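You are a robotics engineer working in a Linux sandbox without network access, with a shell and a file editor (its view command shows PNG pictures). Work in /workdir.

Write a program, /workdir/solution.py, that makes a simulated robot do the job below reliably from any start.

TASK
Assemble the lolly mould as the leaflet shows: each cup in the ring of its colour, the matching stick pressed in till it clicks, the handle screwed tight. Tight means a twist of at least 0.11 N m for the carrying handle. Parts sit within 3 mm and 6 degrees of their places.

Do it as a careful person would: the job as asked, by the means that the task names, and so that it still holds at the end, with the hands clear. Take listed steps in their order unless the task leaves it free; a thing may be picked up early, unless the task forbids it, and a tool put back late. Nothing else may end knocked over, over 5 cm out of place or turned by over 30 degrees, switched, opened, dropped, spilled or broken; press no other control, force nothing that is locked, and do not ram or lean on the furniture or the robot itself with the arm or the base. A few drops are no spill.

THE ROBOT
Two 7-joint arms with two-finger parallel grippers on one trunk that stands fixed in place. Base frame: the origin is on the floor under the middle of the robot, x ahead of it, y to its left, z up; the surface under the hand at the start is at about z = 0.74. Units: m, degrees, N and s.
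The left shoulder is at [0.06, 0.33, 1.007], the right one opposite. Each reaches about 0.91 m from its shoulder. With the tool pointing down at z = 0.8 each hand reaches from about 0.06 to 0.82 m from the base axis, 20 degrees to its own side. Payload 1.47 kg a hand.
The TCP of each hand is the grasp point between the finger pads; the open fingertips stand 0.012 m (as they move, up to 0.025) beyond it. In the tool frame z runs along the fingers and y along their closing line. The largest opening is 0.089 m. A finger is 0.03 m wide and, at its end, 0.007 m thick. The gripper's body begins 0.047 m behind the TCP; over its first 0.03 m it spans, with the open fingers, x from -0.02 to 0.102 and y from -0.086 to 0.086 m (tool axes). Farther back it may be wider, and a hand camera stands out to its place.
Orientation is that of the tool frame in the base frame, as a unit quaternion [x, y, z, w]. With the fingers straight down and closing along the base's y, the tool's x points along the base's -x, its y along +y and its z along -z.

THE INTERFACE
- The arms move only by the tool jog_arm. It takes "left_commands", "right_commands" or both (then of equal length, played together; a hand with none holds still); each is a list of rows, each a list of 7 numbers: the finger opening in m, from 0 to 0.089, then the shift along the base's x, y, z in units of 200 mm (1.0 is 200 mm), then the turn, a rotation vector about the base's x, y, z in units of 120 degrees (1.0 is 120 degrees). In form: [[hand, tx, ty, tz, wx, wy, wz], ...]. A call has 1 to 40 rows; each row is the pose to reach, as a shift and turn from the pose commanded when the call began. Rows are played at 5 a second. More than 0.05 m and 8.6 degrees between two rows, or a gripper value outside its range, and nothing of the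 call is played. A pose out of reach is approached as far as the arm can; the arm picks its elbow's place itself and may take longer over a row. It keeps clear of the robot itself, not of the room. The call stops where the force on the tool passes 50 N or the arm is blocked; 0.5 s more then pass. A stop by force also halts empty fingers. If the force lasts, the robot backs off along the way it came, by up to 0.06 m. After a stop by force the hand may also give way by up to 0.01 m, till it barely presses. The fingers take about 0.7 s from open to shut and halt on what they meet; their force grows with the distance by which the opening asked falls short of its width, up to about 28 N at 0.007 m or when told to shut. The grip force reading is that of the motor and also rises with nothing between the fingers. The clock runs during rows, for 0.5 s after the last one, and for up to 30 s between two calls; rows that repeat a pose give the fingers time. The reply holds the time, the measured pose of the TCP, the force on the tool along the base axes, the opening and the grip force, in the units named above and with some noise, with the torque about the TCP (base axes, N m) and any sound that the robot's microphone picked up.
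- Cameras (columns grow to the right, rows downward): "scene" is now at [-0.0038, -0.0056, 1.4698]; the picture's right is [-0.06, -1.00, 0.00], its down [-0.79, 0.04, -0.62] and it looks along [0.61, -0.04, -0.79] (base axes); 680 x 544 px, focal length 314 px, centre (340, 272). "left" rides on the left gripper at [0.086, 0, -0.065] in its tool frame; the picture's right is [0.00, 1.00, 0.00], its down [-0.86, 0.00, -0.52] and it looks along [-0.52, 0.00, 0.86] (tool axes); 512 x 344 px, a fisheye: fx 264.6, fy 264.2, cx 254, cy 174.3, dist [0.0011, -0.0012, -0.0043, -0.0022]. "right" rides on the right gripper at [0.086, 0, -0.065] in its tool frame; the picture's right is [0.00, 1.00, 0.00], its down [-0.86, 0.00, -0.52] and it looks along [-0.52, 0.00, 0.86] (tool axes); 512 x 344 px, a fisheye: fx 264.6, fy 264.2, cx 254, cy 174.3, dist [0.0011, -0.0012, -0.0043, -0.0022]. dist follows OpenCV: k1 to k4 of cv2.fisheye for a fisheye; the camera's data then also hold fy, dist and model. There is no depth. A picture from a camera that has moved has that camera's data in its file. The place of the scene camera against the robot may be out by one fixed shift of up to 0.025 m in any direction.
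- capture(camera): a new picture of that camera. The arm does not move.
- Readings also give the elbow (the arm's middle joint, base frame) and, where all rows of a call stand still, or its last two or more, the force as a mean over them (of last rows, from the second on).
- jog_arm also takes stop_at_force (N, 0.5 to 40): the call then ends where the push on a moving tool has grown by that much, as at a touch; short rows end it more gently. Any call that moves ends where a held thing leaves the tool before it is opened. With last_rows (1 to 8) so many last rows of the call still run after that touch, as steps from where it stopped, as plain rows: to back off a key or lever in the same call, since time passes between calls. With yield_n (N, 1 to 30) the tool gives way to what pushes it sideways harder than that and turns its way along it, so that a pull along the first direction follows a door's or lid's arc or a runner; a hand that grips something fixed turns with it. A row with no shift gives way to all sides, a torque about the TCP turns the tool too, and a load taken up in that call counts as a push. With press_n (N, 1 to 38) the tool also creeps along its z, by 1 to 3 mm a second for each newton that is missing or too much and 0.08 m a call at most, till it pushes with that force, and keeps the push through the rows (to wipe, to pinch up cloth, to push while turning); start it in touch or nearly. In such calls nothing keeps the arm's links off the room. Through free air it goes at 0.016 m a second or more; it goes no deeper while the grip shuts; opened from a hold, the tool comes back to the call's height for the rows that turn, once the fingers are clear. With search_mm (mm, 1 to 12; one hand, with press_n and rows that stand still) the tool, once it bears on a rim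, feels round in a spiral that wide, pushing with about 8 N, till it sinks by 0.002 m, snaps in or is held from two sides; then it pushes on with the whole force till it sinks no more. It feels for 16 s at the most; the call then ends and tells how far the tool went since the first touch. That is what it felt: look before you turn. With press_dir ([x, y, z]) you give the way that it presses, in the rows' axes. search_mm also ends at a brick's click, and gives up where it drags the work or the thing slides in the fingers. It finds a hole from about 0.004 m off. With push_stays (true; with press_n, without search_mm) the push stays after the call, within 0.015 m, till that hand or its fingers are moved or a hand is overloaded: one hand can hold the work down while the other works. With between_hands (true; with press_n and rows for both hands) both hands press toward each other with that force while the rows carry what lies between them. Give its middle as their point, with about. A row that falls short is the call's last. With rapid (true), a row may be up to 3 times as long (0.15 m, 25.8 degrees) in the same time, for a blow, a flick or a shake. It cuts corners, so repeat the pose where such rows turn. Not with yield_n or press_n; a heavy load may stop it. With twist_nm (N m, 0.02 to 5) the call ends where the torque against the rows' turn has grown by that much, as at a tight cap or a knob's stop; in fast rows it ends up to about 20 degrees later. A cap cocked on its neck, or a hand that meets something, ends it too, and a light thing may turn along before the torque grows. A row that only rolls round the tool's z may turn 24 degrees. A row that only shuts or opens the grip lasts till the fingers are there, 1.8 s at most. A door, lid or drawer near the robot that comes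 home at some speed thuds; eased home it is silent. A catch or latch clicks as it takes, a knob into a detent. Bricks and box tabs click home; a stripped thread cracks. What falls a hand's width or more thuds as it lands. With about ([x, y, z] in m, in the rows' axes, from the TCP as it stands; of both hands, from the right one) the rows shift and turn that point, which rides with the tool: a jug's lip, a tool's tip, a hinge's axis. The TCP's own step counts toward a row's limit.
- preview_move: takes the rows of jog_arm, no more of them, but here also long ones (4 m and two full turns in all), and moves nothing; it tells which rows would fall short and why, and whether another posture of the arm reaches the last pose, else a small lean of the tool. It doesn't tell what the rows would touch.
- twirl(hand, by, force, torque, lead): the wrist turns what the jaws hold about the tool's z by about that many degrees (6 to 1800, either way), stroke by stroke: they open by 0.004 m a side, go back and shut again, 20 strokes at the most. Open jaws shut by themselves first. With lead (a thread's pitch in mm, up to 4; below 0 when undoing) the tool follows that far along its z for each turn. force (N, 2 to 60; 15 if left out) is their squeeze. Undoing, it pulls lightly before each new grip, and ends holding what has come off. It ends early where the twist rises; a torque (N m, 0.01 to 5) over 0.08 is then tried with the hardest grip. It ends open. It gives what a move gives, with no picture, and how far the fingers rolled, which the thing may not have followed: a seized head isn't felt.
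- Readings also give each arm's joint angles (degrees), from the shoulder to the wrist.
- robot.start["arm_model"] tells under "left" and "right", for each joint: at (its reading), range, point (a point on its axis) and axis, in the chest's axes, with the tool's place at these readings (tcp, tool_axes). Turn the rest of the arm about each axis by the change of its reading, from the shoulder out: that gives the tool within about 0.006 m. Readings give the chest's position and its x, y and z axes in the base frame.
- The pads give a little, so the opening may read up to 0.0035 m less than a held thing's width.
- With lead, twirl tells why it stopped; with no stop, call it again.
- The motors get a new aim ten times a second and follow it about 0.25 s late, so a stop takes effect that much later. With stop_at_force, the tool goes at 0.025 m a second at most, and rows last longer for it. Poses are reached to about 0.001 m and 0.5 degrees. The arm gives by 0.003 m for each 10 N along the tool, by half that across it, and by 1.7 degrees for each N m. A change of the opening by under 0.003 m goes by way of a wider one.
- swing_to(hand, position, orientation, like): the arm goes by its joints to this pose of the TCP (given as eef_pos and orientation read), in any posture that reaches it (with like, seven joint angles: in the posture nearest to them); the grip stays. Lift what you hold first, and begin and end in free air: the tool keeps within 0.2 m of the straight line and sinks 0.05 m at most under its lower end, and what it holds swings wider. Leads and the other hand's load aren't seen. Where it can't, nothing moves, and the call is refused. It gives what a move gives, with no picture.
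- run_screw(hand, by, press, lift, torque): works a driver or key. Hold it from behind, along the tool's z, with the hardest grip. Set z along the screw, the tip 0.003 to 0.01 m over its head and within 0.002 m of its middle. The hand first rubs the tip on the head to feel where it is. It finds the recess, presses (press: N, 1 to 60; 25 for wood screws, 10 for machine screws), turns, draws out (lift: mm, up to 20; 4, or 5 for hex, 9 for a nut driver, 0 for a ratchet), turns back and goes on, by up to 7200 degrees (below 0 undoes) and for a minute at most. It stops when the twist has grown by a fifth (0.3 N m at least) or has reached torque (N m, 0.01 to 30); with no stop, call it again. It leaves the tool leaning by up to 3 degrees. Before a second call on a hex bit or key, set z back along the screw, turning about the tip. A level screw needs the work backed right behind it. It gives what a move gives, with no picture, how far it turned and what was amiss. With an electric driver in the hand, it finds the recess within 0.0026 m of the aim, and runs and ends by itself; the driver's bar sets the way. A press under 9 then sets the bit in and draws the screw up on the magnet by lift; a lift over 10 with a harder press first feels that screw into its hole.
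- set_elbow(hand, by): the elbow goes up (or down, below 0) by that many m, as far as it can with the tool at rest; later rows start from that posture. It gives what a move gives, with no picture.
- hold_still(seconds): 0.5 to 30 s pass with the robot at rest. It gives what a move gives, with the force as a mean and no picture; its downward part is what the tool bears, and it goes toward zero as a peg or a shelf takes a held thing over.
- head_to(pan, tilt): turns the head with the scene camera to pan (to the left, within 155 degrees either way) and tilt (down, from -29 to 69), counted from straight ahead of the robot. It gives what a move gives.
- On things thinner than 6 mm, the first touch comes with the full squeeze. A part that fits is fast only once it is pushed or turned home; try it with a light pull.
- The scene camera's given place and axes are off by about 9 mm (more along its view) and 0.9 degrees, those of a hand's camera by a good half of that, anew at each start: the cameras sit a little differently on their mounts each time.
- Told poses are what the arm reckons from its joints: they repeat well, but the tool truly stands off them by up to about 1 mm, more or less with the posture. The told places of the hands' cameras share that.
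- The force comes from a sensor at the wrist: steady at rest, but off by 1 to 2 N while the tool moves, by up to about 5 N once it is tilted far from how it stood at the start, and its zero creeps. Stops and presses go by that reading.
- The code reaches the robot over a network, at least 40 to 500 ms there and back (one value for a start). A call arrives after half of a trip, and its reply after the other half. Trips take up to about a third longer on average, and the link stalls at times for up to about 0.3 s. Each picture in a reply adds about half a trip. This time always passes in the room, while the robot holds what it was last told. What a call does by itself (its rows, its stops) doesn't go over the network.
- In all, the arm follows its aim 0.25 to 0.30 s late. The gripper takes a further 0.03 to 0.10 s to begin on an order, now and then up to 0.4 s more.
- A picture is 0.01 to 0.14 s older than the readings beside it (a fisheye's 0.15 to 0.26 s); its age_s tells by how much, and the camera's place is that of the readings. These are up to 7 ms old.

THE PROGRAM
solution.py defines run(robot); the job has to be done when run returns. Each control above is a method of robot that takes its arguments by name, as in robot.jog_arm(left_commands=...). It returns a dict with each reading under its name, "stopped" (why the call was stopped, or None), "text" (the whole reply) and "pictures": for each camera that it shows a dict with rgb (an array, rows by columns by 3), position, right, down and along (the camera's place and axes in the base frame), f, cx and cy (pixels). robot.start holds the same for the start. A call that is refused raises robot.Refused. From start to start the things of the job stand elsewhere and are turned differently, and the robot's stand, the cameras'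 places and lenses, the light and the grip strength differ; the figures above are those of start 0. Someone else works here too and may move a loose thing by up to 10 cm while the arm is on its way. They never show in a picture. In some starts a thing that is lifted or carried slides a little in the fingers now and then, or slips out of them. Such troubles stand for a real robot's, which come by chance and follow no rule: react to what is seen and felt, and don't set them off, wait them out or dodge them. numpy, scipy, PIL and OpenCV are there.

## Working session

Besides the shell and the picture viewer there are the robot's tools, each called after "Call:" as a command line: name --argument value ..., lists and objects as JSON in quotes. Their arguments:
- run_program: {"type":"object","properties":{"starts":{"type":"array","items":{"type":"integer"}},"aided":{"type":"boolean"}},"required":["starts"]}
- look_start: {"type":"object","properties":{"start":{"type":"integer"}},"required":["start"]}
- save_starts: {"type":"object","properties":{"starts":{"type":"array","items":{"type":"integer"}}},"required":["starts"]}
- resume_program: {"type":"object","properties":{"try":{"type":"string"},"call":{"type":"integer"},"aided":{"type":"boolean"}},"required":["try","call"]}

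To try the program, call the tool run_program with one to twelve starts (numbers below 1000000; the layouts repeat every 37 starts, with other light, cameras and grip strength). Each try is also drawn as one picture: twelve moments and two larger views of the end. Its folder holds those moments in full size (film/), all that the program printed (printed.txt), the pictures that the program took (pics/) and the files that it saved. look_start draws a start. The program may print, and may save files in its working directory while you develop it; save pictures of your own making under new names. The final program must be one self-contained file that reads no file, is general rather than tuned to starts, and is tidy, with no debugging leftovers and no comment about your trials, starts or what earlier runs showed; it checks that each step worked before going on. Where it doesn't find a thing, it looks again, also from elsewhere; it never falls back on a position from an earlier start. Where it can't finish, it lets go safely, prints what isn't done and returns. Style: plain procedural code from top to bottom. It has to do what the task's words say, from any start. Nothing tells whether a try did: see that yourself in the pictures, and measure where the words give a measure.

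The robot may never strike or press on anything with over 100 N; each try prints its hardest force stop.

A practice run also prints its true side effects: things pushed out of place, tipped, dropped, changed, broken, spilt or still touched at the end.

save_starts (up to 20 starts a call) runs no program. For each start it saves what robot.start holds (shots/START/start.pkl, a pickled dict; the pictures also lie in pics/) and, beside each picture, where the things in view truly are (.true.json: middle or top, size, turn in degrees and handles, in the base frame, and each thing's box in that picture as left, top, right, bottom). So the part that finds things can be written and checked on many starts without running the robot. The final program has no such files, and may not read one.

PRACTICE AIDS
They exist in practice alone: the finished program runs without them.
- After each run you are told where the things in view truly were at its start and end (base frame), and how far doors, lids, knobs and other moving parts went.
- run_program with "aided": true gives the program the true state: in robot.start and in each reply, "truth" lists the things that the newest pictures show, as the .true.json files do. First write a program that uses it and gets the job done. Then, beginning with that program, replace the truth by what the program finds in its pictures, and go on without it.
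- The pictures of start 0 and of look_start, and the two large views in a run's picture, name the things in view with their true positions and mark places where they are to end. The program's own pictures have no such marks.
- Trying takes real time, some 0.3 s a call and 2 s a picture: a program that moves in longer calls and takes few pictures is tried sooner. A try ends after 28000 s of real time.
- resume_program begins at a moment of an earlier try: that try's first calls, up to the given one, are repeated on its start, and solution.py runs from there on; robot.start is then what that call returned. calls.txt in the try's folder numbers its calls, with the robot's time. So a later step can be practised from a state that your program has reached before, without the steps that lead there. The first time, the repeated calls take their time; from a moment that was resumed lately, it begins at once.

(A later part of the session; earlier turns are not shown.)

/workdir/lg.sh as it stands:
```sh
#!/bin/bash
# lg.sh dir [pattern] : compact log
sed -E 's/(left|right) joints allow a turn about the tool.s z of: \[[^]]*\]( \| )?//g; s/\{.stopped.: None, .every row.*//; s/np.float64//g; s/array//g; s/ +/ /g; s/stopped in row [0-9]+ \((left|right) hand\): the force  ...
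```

```bash
cd /workdir; cat src/f_task.py
```

```text
# ---------------------------------------------------------------- looking

def look(job, hand):
    """A new view from a hand's camera."""
    picture = job["robot"].capture(camera=hand)["pictures"][hand]
    if hand not in job["cameras"]:
        job["cameras"][hand] = {"cast": colour_cast(picture["rgb"]), "error": np.zeros(6)}
    origin, axes = hand_pose(job, hand)
    fingers = [origin + box_points(*box, 0.005).reshape(-1, 3) @ axes.T
               for box in finger_boxes(job["readings"][hand + "_finger_gap"])]
    return make_view(picture, job["cameras"][hand], fingers)


def holds(job, hand):
    return bool(job["load"]) and job["load"]["hand"] == hand


def past_load(job, hand, view):
    """The view without the part that this hand holds."""
    if not holds(job, hand):
        return view
    lumps = bulk(job["load"]["name"], compose(hand_pose(job, hand), job["load"]["held"]))
    return masked({**view, "fingers": view["fingers"] + lumps})


def look_over(job, stations):
    """Views from both hands as they pass over the table side by side."""
    views = []
    for hand in HANDS:
        park(job, hand)
        if not holds(job, hand):
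            job["opening"][hand] = WIDE_OPEN
    for x, y, lean in stations:
        move(job, {hand: [drawn_in(hand, np.array([x, y - aside, TRAVEL_Z, 0, lean]))]
                   for hand, aside in zip(HANDS, (0, HANDS_APART))}, rest=3)
        views += [past_load(job, hand, look(job, hand)) for hand in HANDS]
    return views


def look_round(job, hand, point, z):
    """Views of a point from three sides."""
    take_turn(job, hand)
    views = []
    for turn, lean in ((-80, 10), (0, 30), (80, 10)):
        stance = vantage(hand, point, turn, lean, z)
        move(job, {hand: [stance] if views else over_the_top(hand, hand_stance(job, hand), stance)}, rest=3)
        views.append(look(job, hand))
    return views


def stand_shape(job):
    """The pieces of the stand and of the parts that are in it."""
    shape = pieces("stand")
    for name in sorted(job["done"] - {"handle"}):
        offset = home_pose(name, (np.zeros(3), np.eye(3)))[0]
        shape += [(look, offset, profile) for look, _, profile in pieces(name)]
    return shape


def set_stand(job, pose):
    job["things"]["stand"] = pose
    job["things"].update({name: home_pose(name, pose) for name in job["done"]})


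def survey_stand(job, views):
    """Find the stand. While it is empty, its rings also tell how each camera sits on its hand."""
    pose, shape = find_stand(carve(views, *WORK_SPACE)), stand_shape(job)
    for hand in HANDS:
        if not holds(job, hand):
            views = views + look_round(job, hand, along(pose, 0.04), 1.0 if "handle" in job["done"] else 0.95)
    calibrate = not job["done"] and not job["load"]
    pose = fit(shape, pose, views, (0.01, 0.01, 0.01, 4, 4, 5), reaches=(12, 10, 8, 6, 4, 3, 2, 2), calibrate=calibrate)
    if angle_between(pose[1][:, 2], UP) < 1.5:
        level = (np.r_[pose[0][:2], ground(job["board"], pose[0])], spin(np.radians(bearing(pose[1][:, 0])) * UP))
        pose = fit(shape, level, views, (0.01, 0.01, 0.0002, 0.2, 0.2, 5), reaches=(4, 3, 2, 2), calibrate=calibrate)
    views = [masked(view) for view in views]
    if support(shape, pose, views) < STAND_FOUND:
        raise Setback("the stand wasn't found")
    set_stand(job, pose)
    return views


def survey_parts(job, names, views, box):
    """Find parts in a box of space; returns the names of those that aren't seen."""
    volume, things = carve(views, *box), job["things"]
    for name in names:
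        kin = [things[other] for other in things if other != name and other.split()[0] == name.split()[0]]
        pose, alike = find_part(name, views, volume, job["board"], [along(pose, 0.015) for pose in kin])
        if alike >= FOUND:
            things[name] = pose
    return [name for name in names if name not in things]


def survey(job):
    """Find the board, the stand and all loose parts afresh, looking farther afield if need be."""
    loose = [name for name in (*STICKS, *CUPS, "handle")
             if name not in job["done"] and not (job["load"] and job["load"]["name"] == name)]
    for name in loose:
        job["things"].pop(name, None)
    views = look_over(job, SURVEY)
    job["board"] = find_board(views)
    views = survey_stand(job, views)
    job["board"] = fit(pieces("board"), job["board"], views, (0.01, 0.01, 0.0001, 0.01, 0.01, 2),
                       reaches=(12, 8, 6, 4, 3))
    missing = survey_parts(job, loose, views, WORK_SPACE)
    if missing:
        views += look_over(job, WIDER_SURVEY)
        missing = survey_parts(job, survey_parts(job, missing, views, WORK_SPACE), views, WHOLE_TABLE)
    sticks = [job["things"][name] for name in STICKS if name in loose and name not in missing]
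    job["fixtures"] += fixture_columns(job["board"], sticks)
    job["surveyed"] = True


def track_part(job, name, view):
    """Where a resting part is now; it has to be near the place where it was last seen."""
    known = job["things"][name]
    play = resting_play(known)
    if name in job["done"]:
        known, play = home_pose(name, track_stand(job, [view])), (0.001, 0.001, 0.004, 0.3, 0.3, 10)
    pose = fit(pieces(name), known, [view], play)
    if likeness(pieces(name), pose, [view]) < STILL_THERE:
        raise Setback(f"the {name} isn't where it was")
    job["things"][name] = pose
    return pose


def track_stand(job, views):
    shape, known = stand_shape(job), job["things"]["stand"]
    pose = fit(shape, known, views, (0.004, 0.004, 0.0002, 0.1, 0.1, 3))
    if support(shape, pose, views) < STAND_FOUND:
        raise Setback("the stand isn't where it was")
    set_stand(job, pose)
    return pose


def track_load(job, view):
    """See whether the held part has slid or swung between the fingers, and if so how it sits now."""
    load = job["load"]
    shape, tool = bare_pieces(load["name"]), hand_pose(job, load["hand"])
    known = compose(tool, load["held"])
    same = fit(shape, known, [view], (0.0007, 0.0005, 0.0007, 1, 0.7, 1), frame=tool[1], reaches=(5, 4, 3))
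    best = support(shape, same, [view], slack=2) + 0.2
    for slide in (0, 0.006, 0.013):
        for turn in (0, -10, 10, -22, 22):
            swung = compose(tool, compose((np.zeros(3), spin(np.radians([0, turn, 0]))), relative(tool, known)))
            pose = fit(shape, (swung[0] - slide * UP, swung[1]), [view], (0.003, 0.0005, 0.003, 1.5, 5, 1.5),
                       frame=tool[1], reaches=(8, 6, 4, 3, 3))
            merit = support(shape, pose, [view], slack=2) - 3 * slide - abs(turn) / 400
            if merit > best:
                best, load["held"] = merit, relative(tool, pose)


def view_with_load(job):
    """Check the part in the hand, and return the view past it."""
    hand = job["load"]["hand"]
    view = look(job, hand)
    track_load(job, view)
    return past_load(job, hand, view)


def check_cups(job):
    """Look at the cups from three sides; one that isn't down in its ring has to be put in again."""
    stand = job["things"]["stand"]
    hand = min(HANDS, key=lambda hand: np.linalg.norm(SHOULDER[hand] - stand[0]))
    views = look_round(job, hand, along(stand, 0.08), 0.95)
    stand = track_stand(job, views)
    for name in [name for name in CUPS if name in job["done"]]:
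        home = home_pose(name, stand)
        pose = fit(pieces(name), home, views, (0.002, 0.002, 0.004, 1.5, 1.5, 1), reaches=(5, 4, 3, 2, 2))
        if along(pose, CUP_HEIGHT)[2] > along(home, CUP_HEIGHT)[2] + 0.0028:
            job["done"].remove(name)
            job["things"][name] = pose
    job["cups checked"] = job["done"].issuperset(CUPS)


# ---------------------------------------------------------------- handling the parts

def reach_for(job, plan):
    """Bring the open fingers round a thing, aiming by a last picture from just above it."""
    name, hand, grasp = plan["name"], plan["hand"], plan["grasp"]
    hover = max(HOVER_Z, grasp[2] + 0.06)
    job["opening"][hand] = grip_width(plan) + ROOM_TO_GRASP
    travel(job, hand, at_height(grasp, hover))
    view = look(job, hand)
    pose = track_stand(job, [view]) if name == "stand" else track_part(job, name, view)
    grasp = grasp_stance(job, name, pose, plan["hold"], *grasp[3:])
    go(job, hand, [at_height(grasp, hover), raised(grasp, 0.04)], rest=0)
    if feel_down(job, hand, grasp)[0] > 0.004:
        raise Setback(f"the fingers met something on their way to the {name}")


def pick(job, plan):
    """Grasp a thing; from then on the plan is the job's load."""
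    name, hand = plan["name"], plan["hand"]
    reach_for(job, plan)
    if abs(set_fingers(job, hand, 0) - grip_width(plan)) > 0.005:
        set_fingers(job, hand, grip_width(plan) + ROOM_TO_GRASP)
        raise Setback(f"the fingers didn't close on the {name}")
    origin, axes = relative(hand_pose(job, hand), job["things"][name])
    centred = (origin * (1, 0, 1), axes_along(axes[:, 2] * (1, 0, 1)))
    job["load"] = {**plan, "held": centred}


def let_go(job):
    """Open the fingers and draw them up off the part."""
    load, job["load"] = job["load"], None
    hand = load["hand"]
    pose = compose(hand_pose(job, hand), load["held"])
    set_fingers(job, hand, grip_width(load) + ROOM_TO_LET_GO)
    move(job, {hand: [raised(hand_stance(job, hand), 0.05)]}, step=0.015)
    return pose


def aim(job, views):
    """The stance that has the load at its goal, going by the latest views."""
    load = job["load"]
    goal = (home_pose(load["name"], track_stand(job, views))[0], 0) if load["home"] else load["goal"]
    load["place"] = place_stance(job, load, goal, load["place"][3])
    if place_cost(job, load, load["place"], obstacles(job, [load["name"]])) == np.inf:
        raise Misfit(f"the {load['name']} can't be put in the way it is held now")
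    return load["place"]


def carry(job):
    """Lift the load and bring it to just over its goal. Returns the stance at the goal."""
    load = job["load"]
    hand, kind = load["hand"], kind_of(load["name"])
    start = hand_stance(job, hand)
    if start[2] < HOVER_Z:
        move(job, {hand: [raised(start, 0.06)]}, step=0.015)
    travel(job, hand, at_height(load["place"], TRAVEL_Z))
    views = [view_with_load(job)]
    place = aim(job, views)
    drop = 0.012 + (ENTRY[kind] - HOME[kind] + (kind == "stick") * 0.051 if load["home"] else 0.02)
    go(job, hand, [at_height(place, max(TRAVEL_Z, place[2] + drop)), raised(place, drop)])
    views.append(view_with_load(job))
    place = aim(job, views)
    go(job, hand, [raised(place, drop)], rest=1)
    return place


def lower_in(job, place):
    """Lower a cup into its ring or the handle onto its stud; if it rests on the rim, feel round it."""
    name, hand = job["load"]["name"], job["load"]["hand"]
    feel_down(job, hand, raised(place, 0.008))
    for aside in [np.zeros(3)] + [0.0016 * heading(place[3] + turn) for turn in (0, 180, 90, 270, 45, 225, 135, 315)]:
        spot = np.r_[place[:3] + aside, place[3:]]
        if aside.any():
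            move(job, {hand: [raised(hand_stance(job, hand), 0.003), raised(spot, short + 0.003)]}, rest=1)
        short = feel_down(job, hand, raised(spot, -0.004), step=0.0015, force=3)[0] - 0.004
        if abs(short) < 0.0022:
            return
        if not 0 < short < 0.0075:
            break
    raise Misfit(f"the {name} didn't go in")


def press_in(job, place):
    """Press a stick into its cup till it clicks."""
    name, hand = job["load"]["name"], job["load"]["hand"]
    heard = feel_down(job, hand, raised(place, 0.008))[1]["text"]
    heard += feel_down(job, hand, raised(place, -0.006), step=0.002, force=12)[1]["text"]
    if "snap" not in heard and hand_pose(job, hand)[0][2] < place[2] + 0.012:
        heard += call(job, job["robot"].jog_arm, **{hand + "_commands": [[0] * 7] * 3},
                      press_n=18, press_dir=[0, 0, -1], search_mm=3)["text"]
    if "snap" not in heard:
        raise Misfit(f"the {name} didn't click")


def put(job):
    """Bring the load to its goal and leave it there."""
    load = job["load"]
    name, hand = load["name"], load["hand"]
    place = carry(job)
    if not load["home"]:
        feel_down(job, hand, raised(place, 0.008))
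        feel_down(job, hand, raised(place, -0.004), step=0.0015, force=3)
        job["things"][name] = at_rest(name, let_go(job), job["board"])
        return
    if kind_of(name) == "stick":
        press_in(job, place)
    else:
        lower_in(job, place)
    job["done"].add(name)
    job["things"][name] = home_pose(name, job["things"]["stand"])
    let_go(job)


def settle_stand(job):
    """Move the stand by its stud if it hangs over the board's edge or is too far for the handle."""
    stand, spot = job["things"]["stand"], stand_spot(job)
    if spot is None or np.hypot(*(spot - stand[0])[:2]) < 0.005:
        return
    hold = TIPS["stand"] + tip_reach(width_at("stand", 0))
    blockers, found = obstacles(job, ["stand"]), []
    for hand in HANDS:
        for swing in swings(hand, stand[0]):
            for lean in (0, 12, 24, 36):
                grasp = grasp_stance(job, "stand", stand, hold, swing, lean)
                place = np.r_[grasp[:3] + spot - stand[0], swing, lean]
                cost = stance_cost(hand, grasp, 0.008 + ROOM_TO_GRASP, blockers) + strain(hand, place)
                if cost < np.inf:
                    found.append({"cost": cost, "name": "stand", "hand": hand, "hold": hold,
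                                  "grasp": grasp, "place": place})
    plan = first_workable(job, found)
    if not plan:
        return
    hand = plan["hand"]
    pick(job, plan)
    start = hand_stance(job, hand)
    high = max(start[2], plan["place"][2]) + 0.014
    move(job, {hand: [at_height(start, high), at_height(plan["place"], high)]}, step=0.008)
    move(job, {hand: [at_height(hand_stance(job, hand), plan["place"][2])]}, step=0.003, rest=2)
    let_go(job)
    job["surveyed"] = False


def tighten(job):
    """Screw the handle down till the twist has risen to TIGHT."""
    pose, blockers = job["things"]["handle"], obstacles(job, ["handle"])
    hold = TIPS["handle"] + tip_reach(width_at("handle", 0.1))
    found = []
    for hand in HANDS:
        grasp = np.r_[along(pose, hold), outward(hand, pose[0]), 0]
        found.append({"cost": arm_strain(hand, raised(grasp, 0.05)), "name": "handle", "hand": hand,
                      "hold": hold, "grasp": grasp, "place": grasp})
    plan = first_workable(job, [plan for plan in found if plan["cost"] < np.inf])
    if not plan:
        raise Setback("no hand reaches the handle from above")
    hand = plan["hand"]
    reach_for(job, plan)
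    turned = 0
    while turned < 3600 and not job["tight"]:
        reply = call(job, job["robot"].twirl, hand=hand, by=900, force=20, torque=TIGHT, lead=1)
        turned += abs(reply["fingers rolled"])
        job["tight"] = "twist" in (reply["stopped"] or "")
    job["opening"][hand] = grip_width(plan) + ROOM_TO_GRASP
    move(job, {hand: [raised(hand_stance(job, hand), 0.05)]}, step=0.015)
    if not job["tight"]:
        raise Setback("the handle doesn't get tight")


# ---------------------------------------------------------------- the job

def next_parts(job):
    """The parts whose turn it is: first the cups, then the sticks, then the handle."""
    sticks = [stick for stick, cup in zip(STICKS, CUPS) if cup in job["done"]]
    for stage in (CUPS, sticks, ["handle"]):
        names = [name for name in stage if name not in job["done"]]
        if names:
            return names
    return []


def work(job):
    """Do the next step. Returns whether anything is left to do."""
    if not job["surveyed"]:
        survey(job)
    if job["done"].issuperset(CUPS) and not job["cups checked"]:
        check_cups(job)
    if not next_parts(job):
        tighten(job)
        return False
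    if not job["load"]:
        settle_stand(job)
    if not job["surveyed"]:
        return True
    names = [job["load"]["name"]] if job["load"] else [name for name in next_parts(job) if name in job["things"]]
    plan = choose_plan(job, names)
    if not plan:
        raise Setback("no way was found to bring in: " + ", ".join(next_parts(job)))
    job["part"] = plan["name"]
    if job["load"]:
        job["load"] = plan
    else:
        pick(job, plan)
    put(job)
    return True


def run(robot):
    job = {"robot": robot, "readings": dict(robot.start), "opening": dict.fromkeys(HANDS, WIDE_OPEN),
           "cameras": {}, "things": {}, "board": None, "fixtures": [], "surveyed": False, "load": None,
           "done": set(), "cups checked": False, "tight": False, "part": None, "setbacks": collections.Counter()}
    busy = True
    while busy and job["setbacks"].total() < MOST_SETBACKS:
        try:
            busy = work(job)
        except (Setback, robot.Refused) as setback:
            print("Looking again:", setback)
            job["setbacks"][job["part"]] += 1
            job["surveyed"] = isinstance(setback, Misfit)
            if job["surveyed"]:
                job["load"]["misfits"] += 1
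    for hand in HANDS:
        park(job, hand)
    undone = [name for name in (*CUPS, *STICKS, "handle") if name not in job["done"]]
    if undone or not job["tight"]:
        print("Not done:", ", ".join(undone) or "the handle isn't tight")
    else:
        print("The mould is assembled and its handle is tight.")
```

```bash
cd /workdir; cat overlay.py; cat dev.py; cat ed.py; ls runs/011_start23
```

```text
# ======== DEV OVERLAY (not part of the final program)
import pickle, time as _time, traceback as _tb
_L=open('log.txt','w'); _EV=[]; _T={}; _N=[0]; _J=[None]
np.set_printoptions(precision=4,suppress=True,linewidth=250)
def _log(*a): print(*a,file=_L,flush=True)
_TN={'stand':'lolly stand','handle':'carrying handle',**{f'{c} {k}':f'{c} lolly {k}' for c in COLOURS for k in('stick','cup')}}
_MID={'stand':.0385,'cup':.04,'stick':0,'handle':.054}
def _truth(r):
    t=r.get('truth')
    if t:
        for a in (t['things'] if isinstance(t,dict) else t): _T[a['name']]={**a,'n':_N[0]}
def _err(name,pose):
    t=_T.get(_TN[name]); c=along(pose,_MID[kind_of(name)]); s=f"{c} tilt {angle_between(pose[1][:,2],UP):.1f}"
    if t: s+=f" ERR{'' if t['n']==_N[0] else '(old)'} {((c-t['centre'])*1000).round(1)} ttilt {t['tilt']}"
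    return s
class _R:
    def __init__(s,r): s.r=r; s.start=r.start; s.Refused=r.Refused; _truth(r.start); s.k=0
    def __getattr__(s,name):
        def f(**kw):
            s.k+=1
            try: r=getattr(s.r,name)(**kw)
            except s.Refused as e: _log(f'  #{s.k} {name} REFUSED',e); raise
            if name=='capture':
                _N[0]+=1; _truth(r); j=_J[0]
                _EV.append(dict(n=_N[0],k=s.k,hand=kw['camera'],tool=hand_pose(j,kw['camera']),gap=j['readings'][kw['camera']+'_finger_gap'],things=dict(j['things']),load=j['load'] and dict(j['load']),done=set(j['done']),cams={h:{k:v.copy() for k,v in c.items()} for h,c in j['cameras'].items()},T=dict(_T),board=j['board']))
                pickle.dump(_EV,open('events.pkl','wb')); _log(f'  #{s.k} pic {_N[0]} {kw["camera"]}'); return r
            std=('left joints','right joints','clock','left_','right_','chest','head','the commanded')
            extra=' | '.join(l for l in r['text'].split('\n') if not l.startswith(std))[:400]
            if name=='preview_move': _log(f'  #{s.k} preview',list(kw),extra); return r
            hs=[h for h in HANDS if h+'_commands' in kw or kw.get('hand')==h]
            o={k:v for k,v in kw.items() if not k.endswith('_commands') and k not in('position','orientation','like','hand')}
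            for h in hs: _log(f"  #{s.k} t{r['clock']:.0f} {name[:5]} {h[0]} n{len(kw.get(h+'_commands',[]))} {o or ''} p{r[h+'_eef_pos']} F{r[h+'_wrist_force']} T{r[h+'_wrist_torque'][2]} g{r[h+'_finger_gap']} e{r[h+'_elbow'][2]:.2f} j{[round(a) for a in r[h+'_joint angles']]}",extra)
            return r
        return f
def _wrap(name,after=None,before=None):
    g=globals()[name]
    def f(*a,**k):
        if before: before(*a,**k)
        r=g(*a,**k)
        if after: after(r,*a,**k)
        return r
    globals()[name]=f
_last={}
def _keep(n):
    def f(r,*a,**k): _last.setdefault(n,[]).append(r); del _last[n][:-40]
    return f
_wrap('likeness',_keep('like')); _wrap('support',_keep('sup'))
def _sv(r,job):
    _log('SURVEY cams',{h:(c['error']*1000).round(1) for h,c in job['cameras'].items()},'board',job['board'][0],round(bearing(job['board'][1][:,0]),1),_T.get('white backdrop board',{}).get('centre'),_T.get('white backdrop board',{}).get('yaw'))
    for n,p in job['things'].items(): _log('   ',n,_err(n,p))
_wrap('survey',_sv)
_wrap('survey_stand',lambda r,job,v:_log('STAND sup',round(_last['sup'][-1],2)))
_wrap('find_part',lambda r,n,*a:_log('   find',n,round(r[1],2),r[0] and r[0][0]))
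_wrap('track_part',lambda r,job,n,v:_log('TRACK',n,round(_last['like'][-1],2),_err(n,r)))
_wrap('track_stand',lambda r,job,v:_log('TSTAND',round(_last['sup'][-1],2),_err('stand',r),'yaw',round(bearing(r[1][:,0]),1),_T.get('lolly stand',{}).get('yaw')))
def _tl0(job,v): _last['held']=job['load']['held']
def _tl(r,job,v):
    l=job['load']; t=hand_pose(job,l['hand']); a,b=_last['held'],l['held']
    _log('LOAD',l['name'],'like',round(_last['sup'][-16],2),round(max(_last['sup'][-15:]),2),'moved',((b[0]-a[0])*1000).round(1),'axis',b[1][:,2].round(3),_err(l['name'],compose(t,b)),'| prior',_err(l['name'],compose(t,a)).split('ERR')[-1])
_wrap('track_load',_tl,_tl0)
_wrap('first_workable',lambda p,job,f:_log('PLAN',len(f),p and {k:(round(v,2) if k=='cost' else v) for k,v in p.items() if k not in('held',)}))
_wrap('aim',lambda r,job,v:_log('AIM',r))
def _cc(r,job): _log('CUPCHECK',[(round(1000*(along(p,.08)[2]-job['things']['stand'][0][2]-.088),1)) for p in _last['fit'][-6:]],[_T.get(_TN[n],{}).get('centre',[0]*3)[2] for n in CUPS])
_wrap('fit',_keep('fit')); _wrap('check_cups',_cc)
def _w0(job): _J[0]=job; _log('WORK',sorted(job['done']),f'cpu {_time.process_time():.0f}')
_wrap('work',None,_w0)
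def _si(s,*a): Exception.__init__(s,*a); _log('SETBACK',*a,'last like',_last.get('like',[0])[-1],'sup',_last.get('sup',[0])[-1])
Setback.__init__=_si
_run=run
def run(robot):
    try: _run(_R(robot))
    except Exception: _log(_tb.format_exc()); raise
import numpy as np, json, cv2, pickle, glob
from PIL import Image
np.set_printoptions(precision=4,suppress=True,linewidth=200)
def load(f):
    f=f.replace('.png','')
    d=json.load(open(f+'.json')); d={k:(np.array(v) if isinstance(v,list) else v) for k,v in d.items()}
    d['rgb']=np.array(Image.open(f+'.png').convert('RGB')); return d
def truth(i):
    T={}
    for c in ('scene','left','right'):
        for t in json.load(open(f'shots/{i}/pics/000_{c}.true.json'))['things']: T[t['name']]=t
    return T
def src(*names):
    g={}
    exec('\n'.join(open(f).read() for f in sorted(glob.glob('/workdir/src/*.py')) if not names or f.split('/')[-1][0] in names),g)
    return g
COL=("red", "orange", "yellow", "green", "blue", "purple")
TN={'stand':'lolly stand','handle':'carrying handle',**{f'{c} {k}':f'{c} lolly {k}' for c in COL for k in('stick','cup')}}
MID={'stand':.0385,'cup':.04,'stick':0,'handle':.054}
def events(d):
    E=pickle.load(open(d+'/events.pkl','rb')); fs=[f for f in sorted(glob.glob(d+'/pics/*.png')) if not f.split('/')[-1].startswith('000')]
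    for e,f in zip(E,fs): e['file']=f; assert e['hand'] in f,(e['hand'],f)
    for e in E: e['cams']=e['cams'] if len(e['cams'])==2 and np.any(e['cams']['left']['error']) else E[min(15,len(E)-1)]['cams']
    return E
def view_of(g,e):
    o,A=e['tool']; fing=[o+g['box_points'](*b,.005).reshape(-1,3)@A.T for b in g['finger_boxes'](e['gap'])]
    return g['make_view'](load(e['file']),e['cams'][e['hand']],fing)
def draw(g,view,things,scale=3,reach=2,box=None,mask=True):
    im=cv2.resize(np.clip(view['rgb']*220,0,255).astype(np.uint8),None,fx=scale,fy=scale,interpolation=cv2.INTER_CUBIC)
    if mask:
        cs,_=cv2.findContours(cv2.resize(view['open'],None,fx=scale,fy=scale,interpolation=0),cv2.RETR_LIST,cv2.CHAIN_APPROX_SIMPLE); cv2.drawContours(im,cs,-1,(0,160,0),1)
    for n,pose in things:
        m=g['match'](g['pieces'](n) if isinstance(n,str) else n,pose,view,reach)
        if not len(m[0]): continue
        uv=g['project'](view,m[0])[0]
        for (u,v),o,c in zip(uv,m[3],m[4]):
            cv2.circle(im,(int((u+.5)*scale*8),int((v+.5)*scale*8)),8,(0,255,255) if c>.3 and abs(o)<1 else (255,0,255),-1,cv2.LINE_AA,3)
    if box: im=im[box[1]*scale:box[3]*scale,box[0]*scale:box[2]*scale]
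    return im
def tile(ims,cols,out):
    h=max(i.shape[0] for i in ims); w=max(i.shape[1] for i in ims)
    W=np.zeros((h*((len(ims)+cols-1)//cols),w*min(cols,len(ims)),3),np.uint8)
    for k,i in enumerate(ims): W[k//cols*h:k//cols*h+i.shape[0],k%cols*w:k%cols*w+i.shape[1]]=i
    Image.fromarray(W).save(out)
def sub(f,a,b,n=1):
    f='/workdir/src/'+[x for x in ('a_head.py','b_vision.py','c_find.py','d_motion.py','e_plan.py','f_task.py') if x[0]==f][0] if len(f)==1 else f
    s=open(f).read(); assert s.count(a)>=1,(f,a); assert n==0 or s.count(a)==1,('many',a); open(f,'w').write(s.replace(a,b))
def func(f,name,new):
    import re
    f='/workdir/src/'+[x for x in ('a_head.py','b_vision.py','c_find.py','d_motion.py','e_plan.py','f_task.py') if x[0]==f][0]
    s=open(f).read(); m=re.search(r'^def '+name+r'\(.*?(?=^\S(?<![)\]])|\Z)',s[:],re.S|re.M); 
    i=s.index('def '+name+'('); assert i==0 or s[i-1]=='\n'
    m=re.compile(r'\n\n\n(?=\S)|\n*\Z').search(s,i)
    open(f,'w').write(s[:i]+new.strip('\n')+s[m.start():] if new.strip() else s[:i]+s[m.end():])
calls.txt
events.pkl
film
film.png
log.txt
pics
printed.txt
solution.py
```

```bash
cd /workdir; ./lg.sh runs/011_start23 . 200 | tail -150
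```

```text
 #196 pic 60 left
TRACK red cup 0.66 [ 0.3809 -0.1025 0.78 ] tilt 0.0 ERR [-1.1 1.5 -0. ] ttilt 0
 #197 t500 l n2 p[0.3808, -0.1025, 0.8615] F[-0.9, -0.3, 0.1] T0.01 g0.0521 e1.26 j[19, 24, 38, 109, -18, 53, 73] 
 #198 t503 l n9 sf5 p[0.381, -0.1023, 0.8231] F[-1.0, -0.2, 0.2] T0.02 g0.0521 e1.25 j[21, 28, 35, 111, -22, 48, 75] 
 #199 t504 l n2 p[0.381, -0.1025, 0.8233] F[-1.1, -0.6, 0.4] T0.02 g0.036 e1.25 j[21, 28, 35, 111, -22, 48, 75] 
 #200 t506 l n4 p[0.3815, -0.102, 0.8829] F[-1.2, -0.3, -0.2] T0.0 g0.036 e1.26 j[19, 22, 38, 108, -16, 55, 71] 
 #201 t510 l n14 p[0.6324, 0.0633, 1.0001] F[-1.3, -0.4, -0.1] T0.02 g0.036 e1.22 j[7, 37, 30, 64, -17, 83, 39] 
 #202 pic 61 left
LOAD red cup like 0.56 0.58 moved [0. 0. 0.] axis [ 0.001 0. -1. ] [0.632 0.0634 0.9568] tilt 0.4 ERR [-0. 0.4 -0.2] ttilt 1 | prior [-0. 0.4 -0.2] ttilt 1
TSTAND 0.58 [0.6319 0.0026 0.7865] tilt 0.0 ERR [-0.1 0.6 0.5] ttilt 0 yaw 89.6 -90.0
AIM [0.6325 0.0626 0.8393 4.9915 0.0852]
 #203 t512 l n7 p[0.6317, 0.0623, 0.9061] F[-1.1, -0.2, -0.4] T0.0 g0.036 e1.21 j[4, 38, 31, 78, -20, 69, 41] 
 #204 pic 62 left
LOAD red cup like 0.56 0.62 moved [0. 0. 0.] axis [ 0.001 0. -1. ] [0.6317 0.0624 0.8628] tilt 0.3 ERR [-0.3 0.4 -0.2] ttilt 1 | prior [-0.3 0.4 -0.2] ttilt 1
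TSTAND 0.54 [0.632 0.0027 0.7865] tilt 0.0 ERR [-0. 0.7 0.5] ttilt 0 yaw 89.7 -90.0
AIM [0.6325 0.0628 0.8393 4.9915 0.0852]
 #205 t514 l n2 p[0.6328, 0.062, 0.9061] F[-1.2, -0.2, -0.3] T0.01 g0.036 e1.21 j[4, 38, 31, 78, -20, 69, 41] 
 #206 t518 l n13 sf5 p[0.6325, 0.0637, 0.8478] F[-1.0, -0.4, -0.2] T0.02 g0.036 e1.19 j[4, 42, 29, 82, -21, 62, 42] 
 #207 t520 l n10 sf3 p[0.6326, 0.0626, 0.8392] F[-1.2, -0.3, 0.4] T0.01 g0.036 e1.19 j[4, 43, 29, 82, -22, 61, 42] FSTOP
 #208 t521 l n2 p[0.6326, 0.0626, 0.8392] F[-0.9, -0.1, 0.0] T0.01 g0.0443 e1.19 j[4, 43, 29, 82, -22, 61, 42] 
 #209 t523 l n4 p[0.6321, 0.0628, 0.8888] F[-1.4, -0.2, -0.1] T0.01 g0.0443 e1.21 j[4, 39, 29, 79, -20, 67, 41] 
WORK ['green cup', 'orange cup', 'purple cup', 'red cup', 'yellow cup'] cpu 138
PLAN 0 None
 #210 preview ['left_commands'] every row is in reach
PLAN 478 {'cost': (7.52), 'name': 'blue cup', 'hand': 'left', 'grasp': ([ 0.4079, 0.0403, 0.7706, -37.7032, -30. ]), 'hold': 0.068, 'misfits': 0, 'place': ([ 0.388 , -0.1052, 0.8089, 23.3333, 51.282 ]
 #211 t538 l n16 p[0.4085, 0.0405, 0.8997] F[-0.9, -0.3, -0.3] T-0.04 g0.0515 e1.24 j[7, 31, 40, 93, -14, 93, 14] 
 #212 pic 63 left
TRACK blue cup 0.92 [0.3851 0.0577 0.7536] tilt 87.2 ERR [-1.9 1.7 -2.4] ttilt 87
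 #213 t540 l n4 p[0.4067, 0.0404, 0.8109] F[-0.8, -0.3, -0.2] T-0.07 g0.0515 e1.21 j[8, 39, 39, 98, -19, 82, 16] 
 #214 t542 l n10 sf5 p[0.4073, 0.0406, 0.7709] F[-0.9, -0.1, 0.2] T-0.03 g0.0515 e1.19 j[9, 43, 37, 99, -21, 78, 17] 
 #215 t544 l n2 p[0.4072, 0.0404, 0.7711] F[-0.7, -0.1, 0.3] T-0.05 g0.0353 e1.19 j[9, 43, 37, 99, -21, 78, 17] 
 #216 t546 l n4 p[0.407, 0.0405, 0.8314] F[-1.2, 0.0, -0.2] T-0.06 g0.0353 e1.22 j[8, 36, 39, 98, -18, 84, 15] 
 #217 t548 l n11 p[0.3988, -0.0222, 1.0] F[-1.1, -0.3, 0.3] T0.02 g0.0353 e1.30 j[2, -1, 45, 113, -2, 63, 36] 
 #218 t551 l n11 p[0.3887, -0.1052, 0.9995] F[-1.4, -0.4, 0.0] T-0.02 g0.0353 e1.26 j[27, 23, 54, 102, -67, 89, 122] 
 #219 pic 64 left
LOAD blue cup like 0.74 0.94 moved [0. 0. 0.] axis [ 0.842 -0. -0.539] [ 0.4005 -0.1001 0.969 ] tilt 6.3 ERR [ 2.5 0.9 -3. ] ttilt 5 | prior [ 2.5 0.9 -3. ] ttilt 5
SETBACK the blue cup can't be put in the way it is held now last like 0.9232256738841533 sup 0.8412698412698413
WORK ['green cup', 'orange cup', 'purple cup', 'red cup', 'yellow cup'] cpu 149
PLAN 0 None
 #220 preview ['left_commands'] every row is in reach
PLAN 3 {'cost': (15.35), 'name': 'blue cup', 'hand': 'left', 'grasp': ([ 0.3887, -0.1052, 0.9995, 22.969 , 51.0693]), 'hold': 0.068, 'misfits': 1, 'place': ([ 0.3744, -0.1111, 0.7731, -156.6667, -29.2
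 #221 t557 l n15 p[0.3807, -0.1076, 1.0007] F[-0.9, -0.2, -0.2] T0.03 g0.0353 e1.29 j[7, 11, 49, 105, -7, 61, -15] 
 #222 t560 l n15 p[0.3752, -0.112, 0.9998] F[-1.6, -0.5, 0.1] T-0.03 g0.0 e1.26 j[21, 25, 53, 90, -39, 86, -60] heard: thud | stopped in row 11 (left hand): the held thing left the tool; the commanded
SETBACK the blue cup slipped out of the fingers last like 0.9232256738841533 sup 0.8412698412698413
WORK ['green cup', 'orange cup', 'purple cup', 'red cup', 'yellow cup'] cpu 149
 #223 t563 l n13 p[0.3532, 0.2451, 1.0249] F[-1.3, 0.4, 0.2] T-0.01 g0.0 e1.28 j[-12, -29, 25, 131, 6, 85, -38] 
 #224 t566 l n12 p[0.33, 0.6005, 1.0504] F[-0.7, 0.5, 0.1] T0.01 g0.0 e1.30 j[-45, -19, 0, 122, 0, 77, 0] 
 #225 t571 l n16 p[0.4806, 0.3294, 0.9999] F[-1.2, 0.0, -0.1] T0.01 g0.0887 e1.29 j[-21, -29, 20, 146, 16, 37, -12] 
 #225 t571 r n16 p[0.48, -0.1105, 0.9997] F[0.3, -0.1, -0.4] T-0.01 g0.0887 e1.20 j[-51, -54, 68, 131, 52, 56, -7] 
 #226 pic 65 left
 #227 pic 66 right
 #228 t574 l n9 p[0.4796, 0.1097, 0.9999] F[-0.9, -0.2, 0.1] T0.03 g0.0887 e1.29 j[-23, -24, 51, 134, 10, 39, 23] 
 #228 t574 r n9 p[0.4788, -0.3304, 1.0006] F[-0.3, -0.3, 0.0] T0.0 g0.0887 e1.24 j[-57, -44, 49, 144, 49, 51, -36] 
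 #229 pic 67 left
 #230 pic 68 right
 #231 t577 l n9 p[0.701, 0.1104, 0.9998] F[-1.1, 0.0, 0.0] T0.0 g0.0887 e1.24 j[-21, 32, 54, 92, -51, 49, 51] 
 #231 t577 r n9 p[0.7007, -0.3295, 1.0001] F[-0.1, -0.3, -0.5] T0.01 g0.0887 e1.25 j[-121, -29, 112, 104, 44, 39, -28] 
 #232 pic 69 left
 #233 pic 70 right
 #234 t581 l n9 p[0.6992, 0.3299, 0.9999] F[-1.1, 0.0, -0.2] T-0.01 g0.0887 e1.26 j[-56, 26, 64, 106, -39, 37, 25] 
 #234 t581 r n9 p[0.6994, -0.11, 0.9996] F[0.3, -0.5, -0.4] T0.02 g0.0887 e1.21 j[-106, -42, 110, 93, 42, 44, -3] 
 #235 pic 71 left
 #236 pic 72 right
 #237 t588 r n17 p[0.3317, -0.5996, 1.0497] F[0.2, 0.0, -0.5] T-0.01 g0.0887 e1.29 j[-87, -24, 35, 122, 14, 78, -13] 
 #238 t593 l n21 p[0.6207, -0.0274, 0.9503] F[-1.1, 0.0, -0.1] T0.04 g0.0887 e1.14 j[-4, 59, 70, 61, -45, 84, -59] 
 #239 pic 73 left
 #240 t597 l n14 p[0.5893, 0.028, 0.9499] F[-1.1, -0.4, 0.0] T0.07 g0.0887 e1.26 j[-32, 26, 66, 116, -47, 29, 33] 
 #241 pic 74 left
 #242 t601 l n14 p[0.6537, 0.0299, 0.9492] F[-1.2, -0.3, -0.1] T-0.02 g0.0887 e1.18 j[9, 46, 39, 61, -38, 82, 95] 
 #243 pic 75 left
 #244 t606 l n19 p[0.3298, 0.6, 1.0504] F[-1.1, -0.3, 0.0] T0.01 g0.0887 e1.30 j[-48, -19, 3, 122, 1, 77, -1] 
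 #245 t610 r n11 p[0.5384, -0.2273, 1.0186] F[0.0, 0.1, -0.4] T-0.01 g0.0887 e1.24 j[-86, -40, 80, 107, 36, 78, 34] 
 #246 t614 r n11 p[0.6539, -0.0208, 0.9496] F[0.1, -0.3, -0.3] T-0.01 g0.0887 e1.14 j[-117, -60, 109, 59, 47, 86, 59] 
 #247 pic 76 right
 #248 t617 r n14 p[0.5894, -0.0201, 0.9503] F[-0.2, -0.8, -0.9] T0.03 g0.0887 e1.25 j[-86, -29, 111, 114, 52, 32, -35] 
 #249 pic 77 right
 #250 t621 r n14 p[0.6207, 0.035, 0.9495] F[-0.5, -0.2, -1.0] T-0.02 g0.0887 e1.17 j[-128, -48, 137, 59, 41, 83, -96] 
 #251 pic 78 right
STAND sup 0.52
 find red stick 0.75 [ 0.6613 -0.1899 0.8101]
 find orange stick 0.68 [ 0.5415 -0.2528 0.8101]
 find yellow stick 0.74 [ 0.5416 -0.1891 0.8104]
 find green stick 0.84 [ 0.6016 -0.2528 0.81 ]
 find blue stick 0.83 [ 0.6016 -0.1893 0.8104]
 find purple stick 0.81 [ 0.6615 -0.253 0.8102]
 find blue cup 0.32 [ 0.2986 -0.2839 0.7446]
 find handle 0.69 [ 0.4654 -0.2947 0.744 ]
 #252 t647 r n11 p[0.4899, -0.2509, 1.0217] F[-0.2, -0.1, -0.6] T-0.01 g0.0887 e1.29 j[-104, 24, 122, 121, -20, 69, -14] 
 #253 t650 r n11 p[0.3297, -0.5992, 1.0505] F[-0.1, 0.3, -0.1] T0.0 g0.0887 e1.25 j[-152, 40, 126, 120, -31, 86, 28] 
 #254 t654 swing r n0 p[0.3303, -0.6005, 1.0504] F[0.4, -0.1, -0.1] T-0.01 g0.0887 e1.30 j[-20, -20, -21, 122, -8, 77, 7] 
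 #255 t658 l n12 p[0.5999, 0.6001, 1.0002] F[-0.9, -0.1, 0.0] T0.0 g0.0887 e1.29 j[-36, 8, 6, 112, 23, 36, -46] 
 #255 t658 r n12 p[0.4837, -0.1658, 1.021] F[-0.3, 0.0, 0.1] T-0.01 g0.0887 e1.30 j[0, -15, 24, 127, -6, 54, 46] 
 #256 t662 l n12 p[0.6, 0.6, 1.0] F[-1.3, -0.4, 0.2] T0.03 g0.0887 e1.29 j[-36, 8, 6, 112, 24, 36, -46] 
 #256 t662 r n12 p[0.6005, 0.1604, 1.0003] F[-0.1, -0.5, 0.1] T0.03 g0.0887 e1.20 j[30, 41, 30, 65, -48, 64, 67] 
 #257 pic 79 left
 #258 pic 80 right
 #259 t665 l n10 p[0.3502, 0.5994, 1.0] F[-1.1, 0.1, -0.1] T0.0 g0.0887 e1.30 j[-48, -21, 1, 134, 9, 60, -51] 
 #259 t665 r n10 p[0.3493, 0.1603, 1.0001] F[-0.1, 0.0, 0.2] T-0.02 g0.0887 e1.27 j[25, 19, 44, 94, -24, 70, 75] 
 #260 pic 81 left
 #261 pic 82 right
 #262 t668 l n10 p[0.3497, 0.3304, 1.0002] F[-1.2, 0.0, 0.0] T0.02 g0.0887 e1.24 j[-34, -47, 25, 147, 21, 73, -20] 
 #262 t668 r n10 p[0.3502, -0.1101, 1.0001] F[0.0, 0.1, 0.1] T-0.01 g0.0887 e1.29 j[11, -28, 24, 137, 9, 65, 30] 
 #263 pic 83 left
 #264 pic 84 right
 #265 t672 l n9 p[0.3501, 0.1103, 0.9996] F[-1.1, -0.2, -0.2] T0.01 g0.0887 e1.23 j[-28, -47, 52, 135, 35, 75, 6] 
 #265 t672 r n9 p[0.3504, -0.3302, 0.9997] F[-0.1, 0.4, 0.0] T-0.02 g0.0887 e1.26 j[0, -42, 0, 148, 0, 69, 0] 
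 #266 pic 85 left
 #267 pic 86 right
 #268 t675 l n10 p[0.3997, -0.1503, 1.0] F[-1.1, 0.0, -0.1] T0.0 g0.0887 e1.20 j[-62, -47, 96, 92, 39, 72, 32] 
 #268 t675 r n10 p[0.4002, -0.5897, 1.0006] F[0.0, 0.2, 0.1] T-0.02 g0.0887 e1.30 j[-5, -21, -33, 133, -3, 53, -36] 
 #269 pic 87 left
 #270 pic 88 right
 #271 t678 l n9 p[0.6003, -0.1502, 1.0001] F[-1.1, 0.2, -0.1] T-0.01 g0.0887 e1.15 j[-93, -59, 105, 69, 43, 61, 26] 
 #271 t678 r n9 p[0.6, -0.5896, 0.9992] F[0.0, 0.2, -0.2] T-0.03 g0.0887 e1.29 j[4, 9, -34, 112, 32, 38, -51] 
 #272 pic 89 left
 #273 pic 90 right
 find blue cup 0.37 [ 0.3123 -0.3008 0.8226]
 find blue cup 0.93 [ 0.2741 -0.3576 0.7527]
SURVEY cams {'left': ([-0.6, 2. , -0.8, 1.8, 5.7, -0.8]), 'right': ([ 1.5, 1.6, 3.6, -0.7, 2.4, -3. ])} board [0.6319 0.0038 0.748 ] -0.2 [0.632, 0.002, 0.744] -90.0
 stand [0.632 0.0035 0.7865] tilt 0.0 ERR [-0. 1.5 0.5] ttilt 0
 orange cup [0.684 0.0333 0.796 ] tilt 0.0 ERR [0. 2.3 0. ] ttilt 0
 yellow cup [ 0.6838 -0.0267 0.796 ] tilt 0.0 ERR [-1.2 2.3 0. ] ttilt 0
 green cup [ 0.6317 -0.0565 0.796 ] tilt 0.0 ERR [-1.3 1.5 0. ] ttilt 0
 purple cup [0.5801 0.0337 0.796 ] tilt 0.0 ERR [-0.9 2.7 0. ] ttilt 0
 red cup [0.6322 0.0635 0.796 ] tilt 0.0 ERR [-0.8 1.5 0. ] ttilt 0
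 red stick [ 0.6613 -0.1899 0.8101] tilt 0.0 ERR [-0.7 2.1 0.1] ttilt 0
 orange stick [ 0.5415 -0.2528 0.8101] tilt 0.0 ERR [0.5 2.2 0.1] ttilt 0
 yellow stick [ 0.5416 -0.1891 0.8104] tilt 0.0 ERR [-0.4 1.9 0.4] ttilt 0
 green stick [ 0.6016 -0.2528 0.81 ] tilt 0.0 ERR [0.6 2.2 0. ] ttilt 0
 blue stick [ 0.6016 -0.1893 0.8104] tilt 0.0 ERR [-0.4 1.7 0.4] ttilt 0
 purple stick [ 0.6615 -0.253 0.8102] tilt 0.0 ERR [0.5 3. 0.2] ttilt 0
 handle [ 0.4193 -0.2673 0.7506] tilt 83.0 ERR [-0.7 0.7 -1.4] ttilt 85
 blue cup [ 0.2892 -0.3206 0.7555] tilt 86.0 ERR [ 0.2 2.4 -0.5] ttilt 87
PLAN 0 None
 #274 t710 l n20 p[0.3308, 0.5991, 1.0508] F[-1.1, 0.1, -0.4] T0.01 g0.0887 e1.30 j[-78, -21, 28, 122, 10, 78, -9] 
 #275 preview ['right_commands'] every row is in reach
PLAN 407 {'cost': (7.46), 'name': 'blue cup', 'hand': 'right', 'grasp': ([ 0.2997, -0.2948, 0.7706, 67.809 , -30. ]), 'hold': 0.068, 'misfits': 0, 'place': ([ 0.5043, 0.1677, 0.8169, 109.2142, 50.9772
 #276 t714 r n19 p[0.2996, -0.2949, 0.9002] F[0.8, 0.8, 0.6] T-0.03 g0.0508 e1.30 j[23, -22, 3, 150, -19, 76, -33] 
 #277 pic 91 right
TRACK blue cup 0.93 [ 0.2879 -0.3224 0.7545] tilt 86.5 ERR [-1.1 0.6 -1.5] ttilt 87
 #278 t716 r n4 p[0.298, -0.297, 0.8109] F[0.4, 0.5, 0.3] T-0.02 g0.0508 e1.31 j[22, -9, 3, 157, -24, 58, -27] 
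 #279 t719 r n10 sf5 p[0.2986, -0.2962, 0.7703] F[0.8, 0.7, 0.5] T-0.05 g0.0508 e1.30 j[21, -2, 2, 158, -28, 49, -22] 
 #280 t721 r n2 p[0.2985, -0.2962, 0.7703] F[0.8, 0.6, 0.5] T-0.06 g0.0347 e1.30 j[21, -2, 2, 158, -28, 49, -22] 
 #281 t722 r n4 p[0.2988, -0.2958, 0.8312] F[0.6, 0.7, 0.5] T-0.04 g0.0347 e1.30 j[22, -13, 3, 156, -22, 62, -29] 
 #282 t727 r n21 p[0.5043, 0.167, 0.9988] F[-0.5, -0.3, -1.5] T-0.09 g0.0344 e1.24 j[33, 28, 2, 87, 56, 62, -101] 
 #283 pic 92 right
LOAD blue cup like 0.85 0.95 moved [0. 0. 0.] axis [ 0.839 0. -0.544] [0.5008 0.1773 0.9684] tilt 6.1 ERR [-0.2 0.3 -0.6] ttilt 5 | prior [-0.2 0.3 -0.6] ttilt 5
SETBACK the blue cup can't be put in the way it is held now last like 0.9297444688650848 sup 0.38017540403296607
 #284 t731 r n11 p[0.4209, -0.1982, 1.0234] F[-0.4, -0.1, -1.0] T-0.02 g0.0344 e1.27 j[12, -37, 4, 149, 16, 44, -30] 
 #285 t734 r n11 p[0.3304, -0.6, 1.0513] F[-0.1, -0.2, -0.5] T-0.02 g0.0344 e1.30 j[-30, -19, -12, 122, -4, 77, 4] 
```

```bash
cd /workdir; for s in 0 1 2 7 8 12 13 14 17 18 19 23; do echo "== $s"; ./lg.sh runs/011_start$s 'SETBACK|CUPCHECK|REFUSED' 200; done
```

```text
== 0
SETBACK the blue cup can't be put in the way it is held now last like 0.7498276059296061 sup 0.7437200484256903
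CUPCHECK [(-3.3), (-2.3), (-2.2), (-2.9), (-2.4), (-2.5)] [0.797, 0.797, 0.796, 0.796, 0.796, 0.797]
== 1
SETBACK the green cup can't be put in the way it is held now last like 0.7302528715845776 sup 0.6293950817545878
CUPCHECK [(-2.0), (-3.8), (-2.1), (-3.2), (-3.7), (-0.9)] [0.796, 0.796, 0.796, 0.796, 0.796, 0.796]
SETBACK the purple stick slipped out of the fingers last like 0.890404122560285 sup 0.890404122560285
== 2
CUPCHECK [(-0.9), (0.3), (-0.8), (-3.2), (-0.9), (-3.1)] [0.796, 0.796, 0.796, 0.796, 0.797, 0.797]
== 7
CUPCHECK [(-1.6), (-0.8), (-3.8), (-0.5), (1.1), (-0.2)] [0.796, 0.796, 0.796, 0.796, 0.796, 0.796]
SETBACK the left hand didn't get there: out of reach last like 0.7679159199813054 sup 0.7679159199813054
== 8
SETBACK the fingers didn't close on the orange cup last like 0.430498563284532 sup 0.430498563284532
SETBACK the right hand didn't get there: out of reach last like 0.9209362583960058 sup 0.9209362583960058
CUPCHECK [(-2.5), (-1.7), (-2.2), (-2.2), (-1.3), (-2.8)] [0.796, 0.797, 0.797, 0.796, 0.796, 0.796]
== 12
SETBACK no way was found to bring in: yellow cup last like 0.7208922276459977 sup 0.5673526620709994
CUPCHECK [(-1.5), (-3.2), (-1.6), (-1.6), (-3.3), (-3.0)] [0.797, 0.796, 0.796, 0.796, 0.796, 0.796]
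== 13
CUPCHECK [(-1.0), (-2.7), (-1.9), (0.4), (-1.5), (-1.9)] [0.797, 0.796, 0.796, 0.796, 0.796, 0.796]
== 14
CUPCHECK [(-1.6), (1.6), (1.2), (-4.1), (-0.9), (-3.9)] [0.796, 0.796, 0.796, 0.796, 0.797, 0.797]
== 17
CUPCHECK [(-2.6), (-3.3), (-1.2), (-5.5), (-1.4), (-2.4)] [0.788, 0.788, 0.788, 0.788, 0.788, 0.788]
== 18
SETBACK the purple cup can't be put in the way it is held now last like 0.8370954929427668 sup 0.5386062684614844
SETBACK the left hand didn't get there: out of reach last like 0.8188090963963548 sup 0.8188090963963548
CUPCHECK [(-2.5), (-1.6), (-1.7), (-1.7), (1.1), (-3.7)] [0.796, 0.797, 0.797, 0.796, 0.796, 0.796]
SETBACK no way was found to bring in: handle last like 0.8566240031679992 sup 0.6119226610093952
SETBACK no way was found to bring in: handle last like 0.7216196796615147 sup 0.7216196796615147
SETBACK no way was found to bring in: handle last like 0.6956609975849172 sup 0.6956609975849172
== 19
CUPCHECK [(-6.3), (-1.8), (1.0), (-0.2), (2.0), (-5.5)] [0.797, 0.797, 0.796, 0.796, 0.796, 0.797]
SETBACK the orange stick slipped out of the fingers last like 0.5511518200608129 sup 0.5511518200608129
== 23
SETBACK the blue cup slipped out of the fingers last like 0.7469742808934825 sup 0.7469742808934825
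SETBACK the red cup slipped out of the fingers last like 0.8193082470247792 sup 0.8193082470247792
SETBACK the blue cup can't be put in the way it is held now last like 0.9232256738841533 sup 0.8412698412698413
SETBACK the blue cup slipped out of the fingers last like 0.9232256738841533 sup 0.8412698412698413
SETBACK the blue cup can't be put in the way it is held now last like 0.9297444688650848 sup 0.38017540403296607
```

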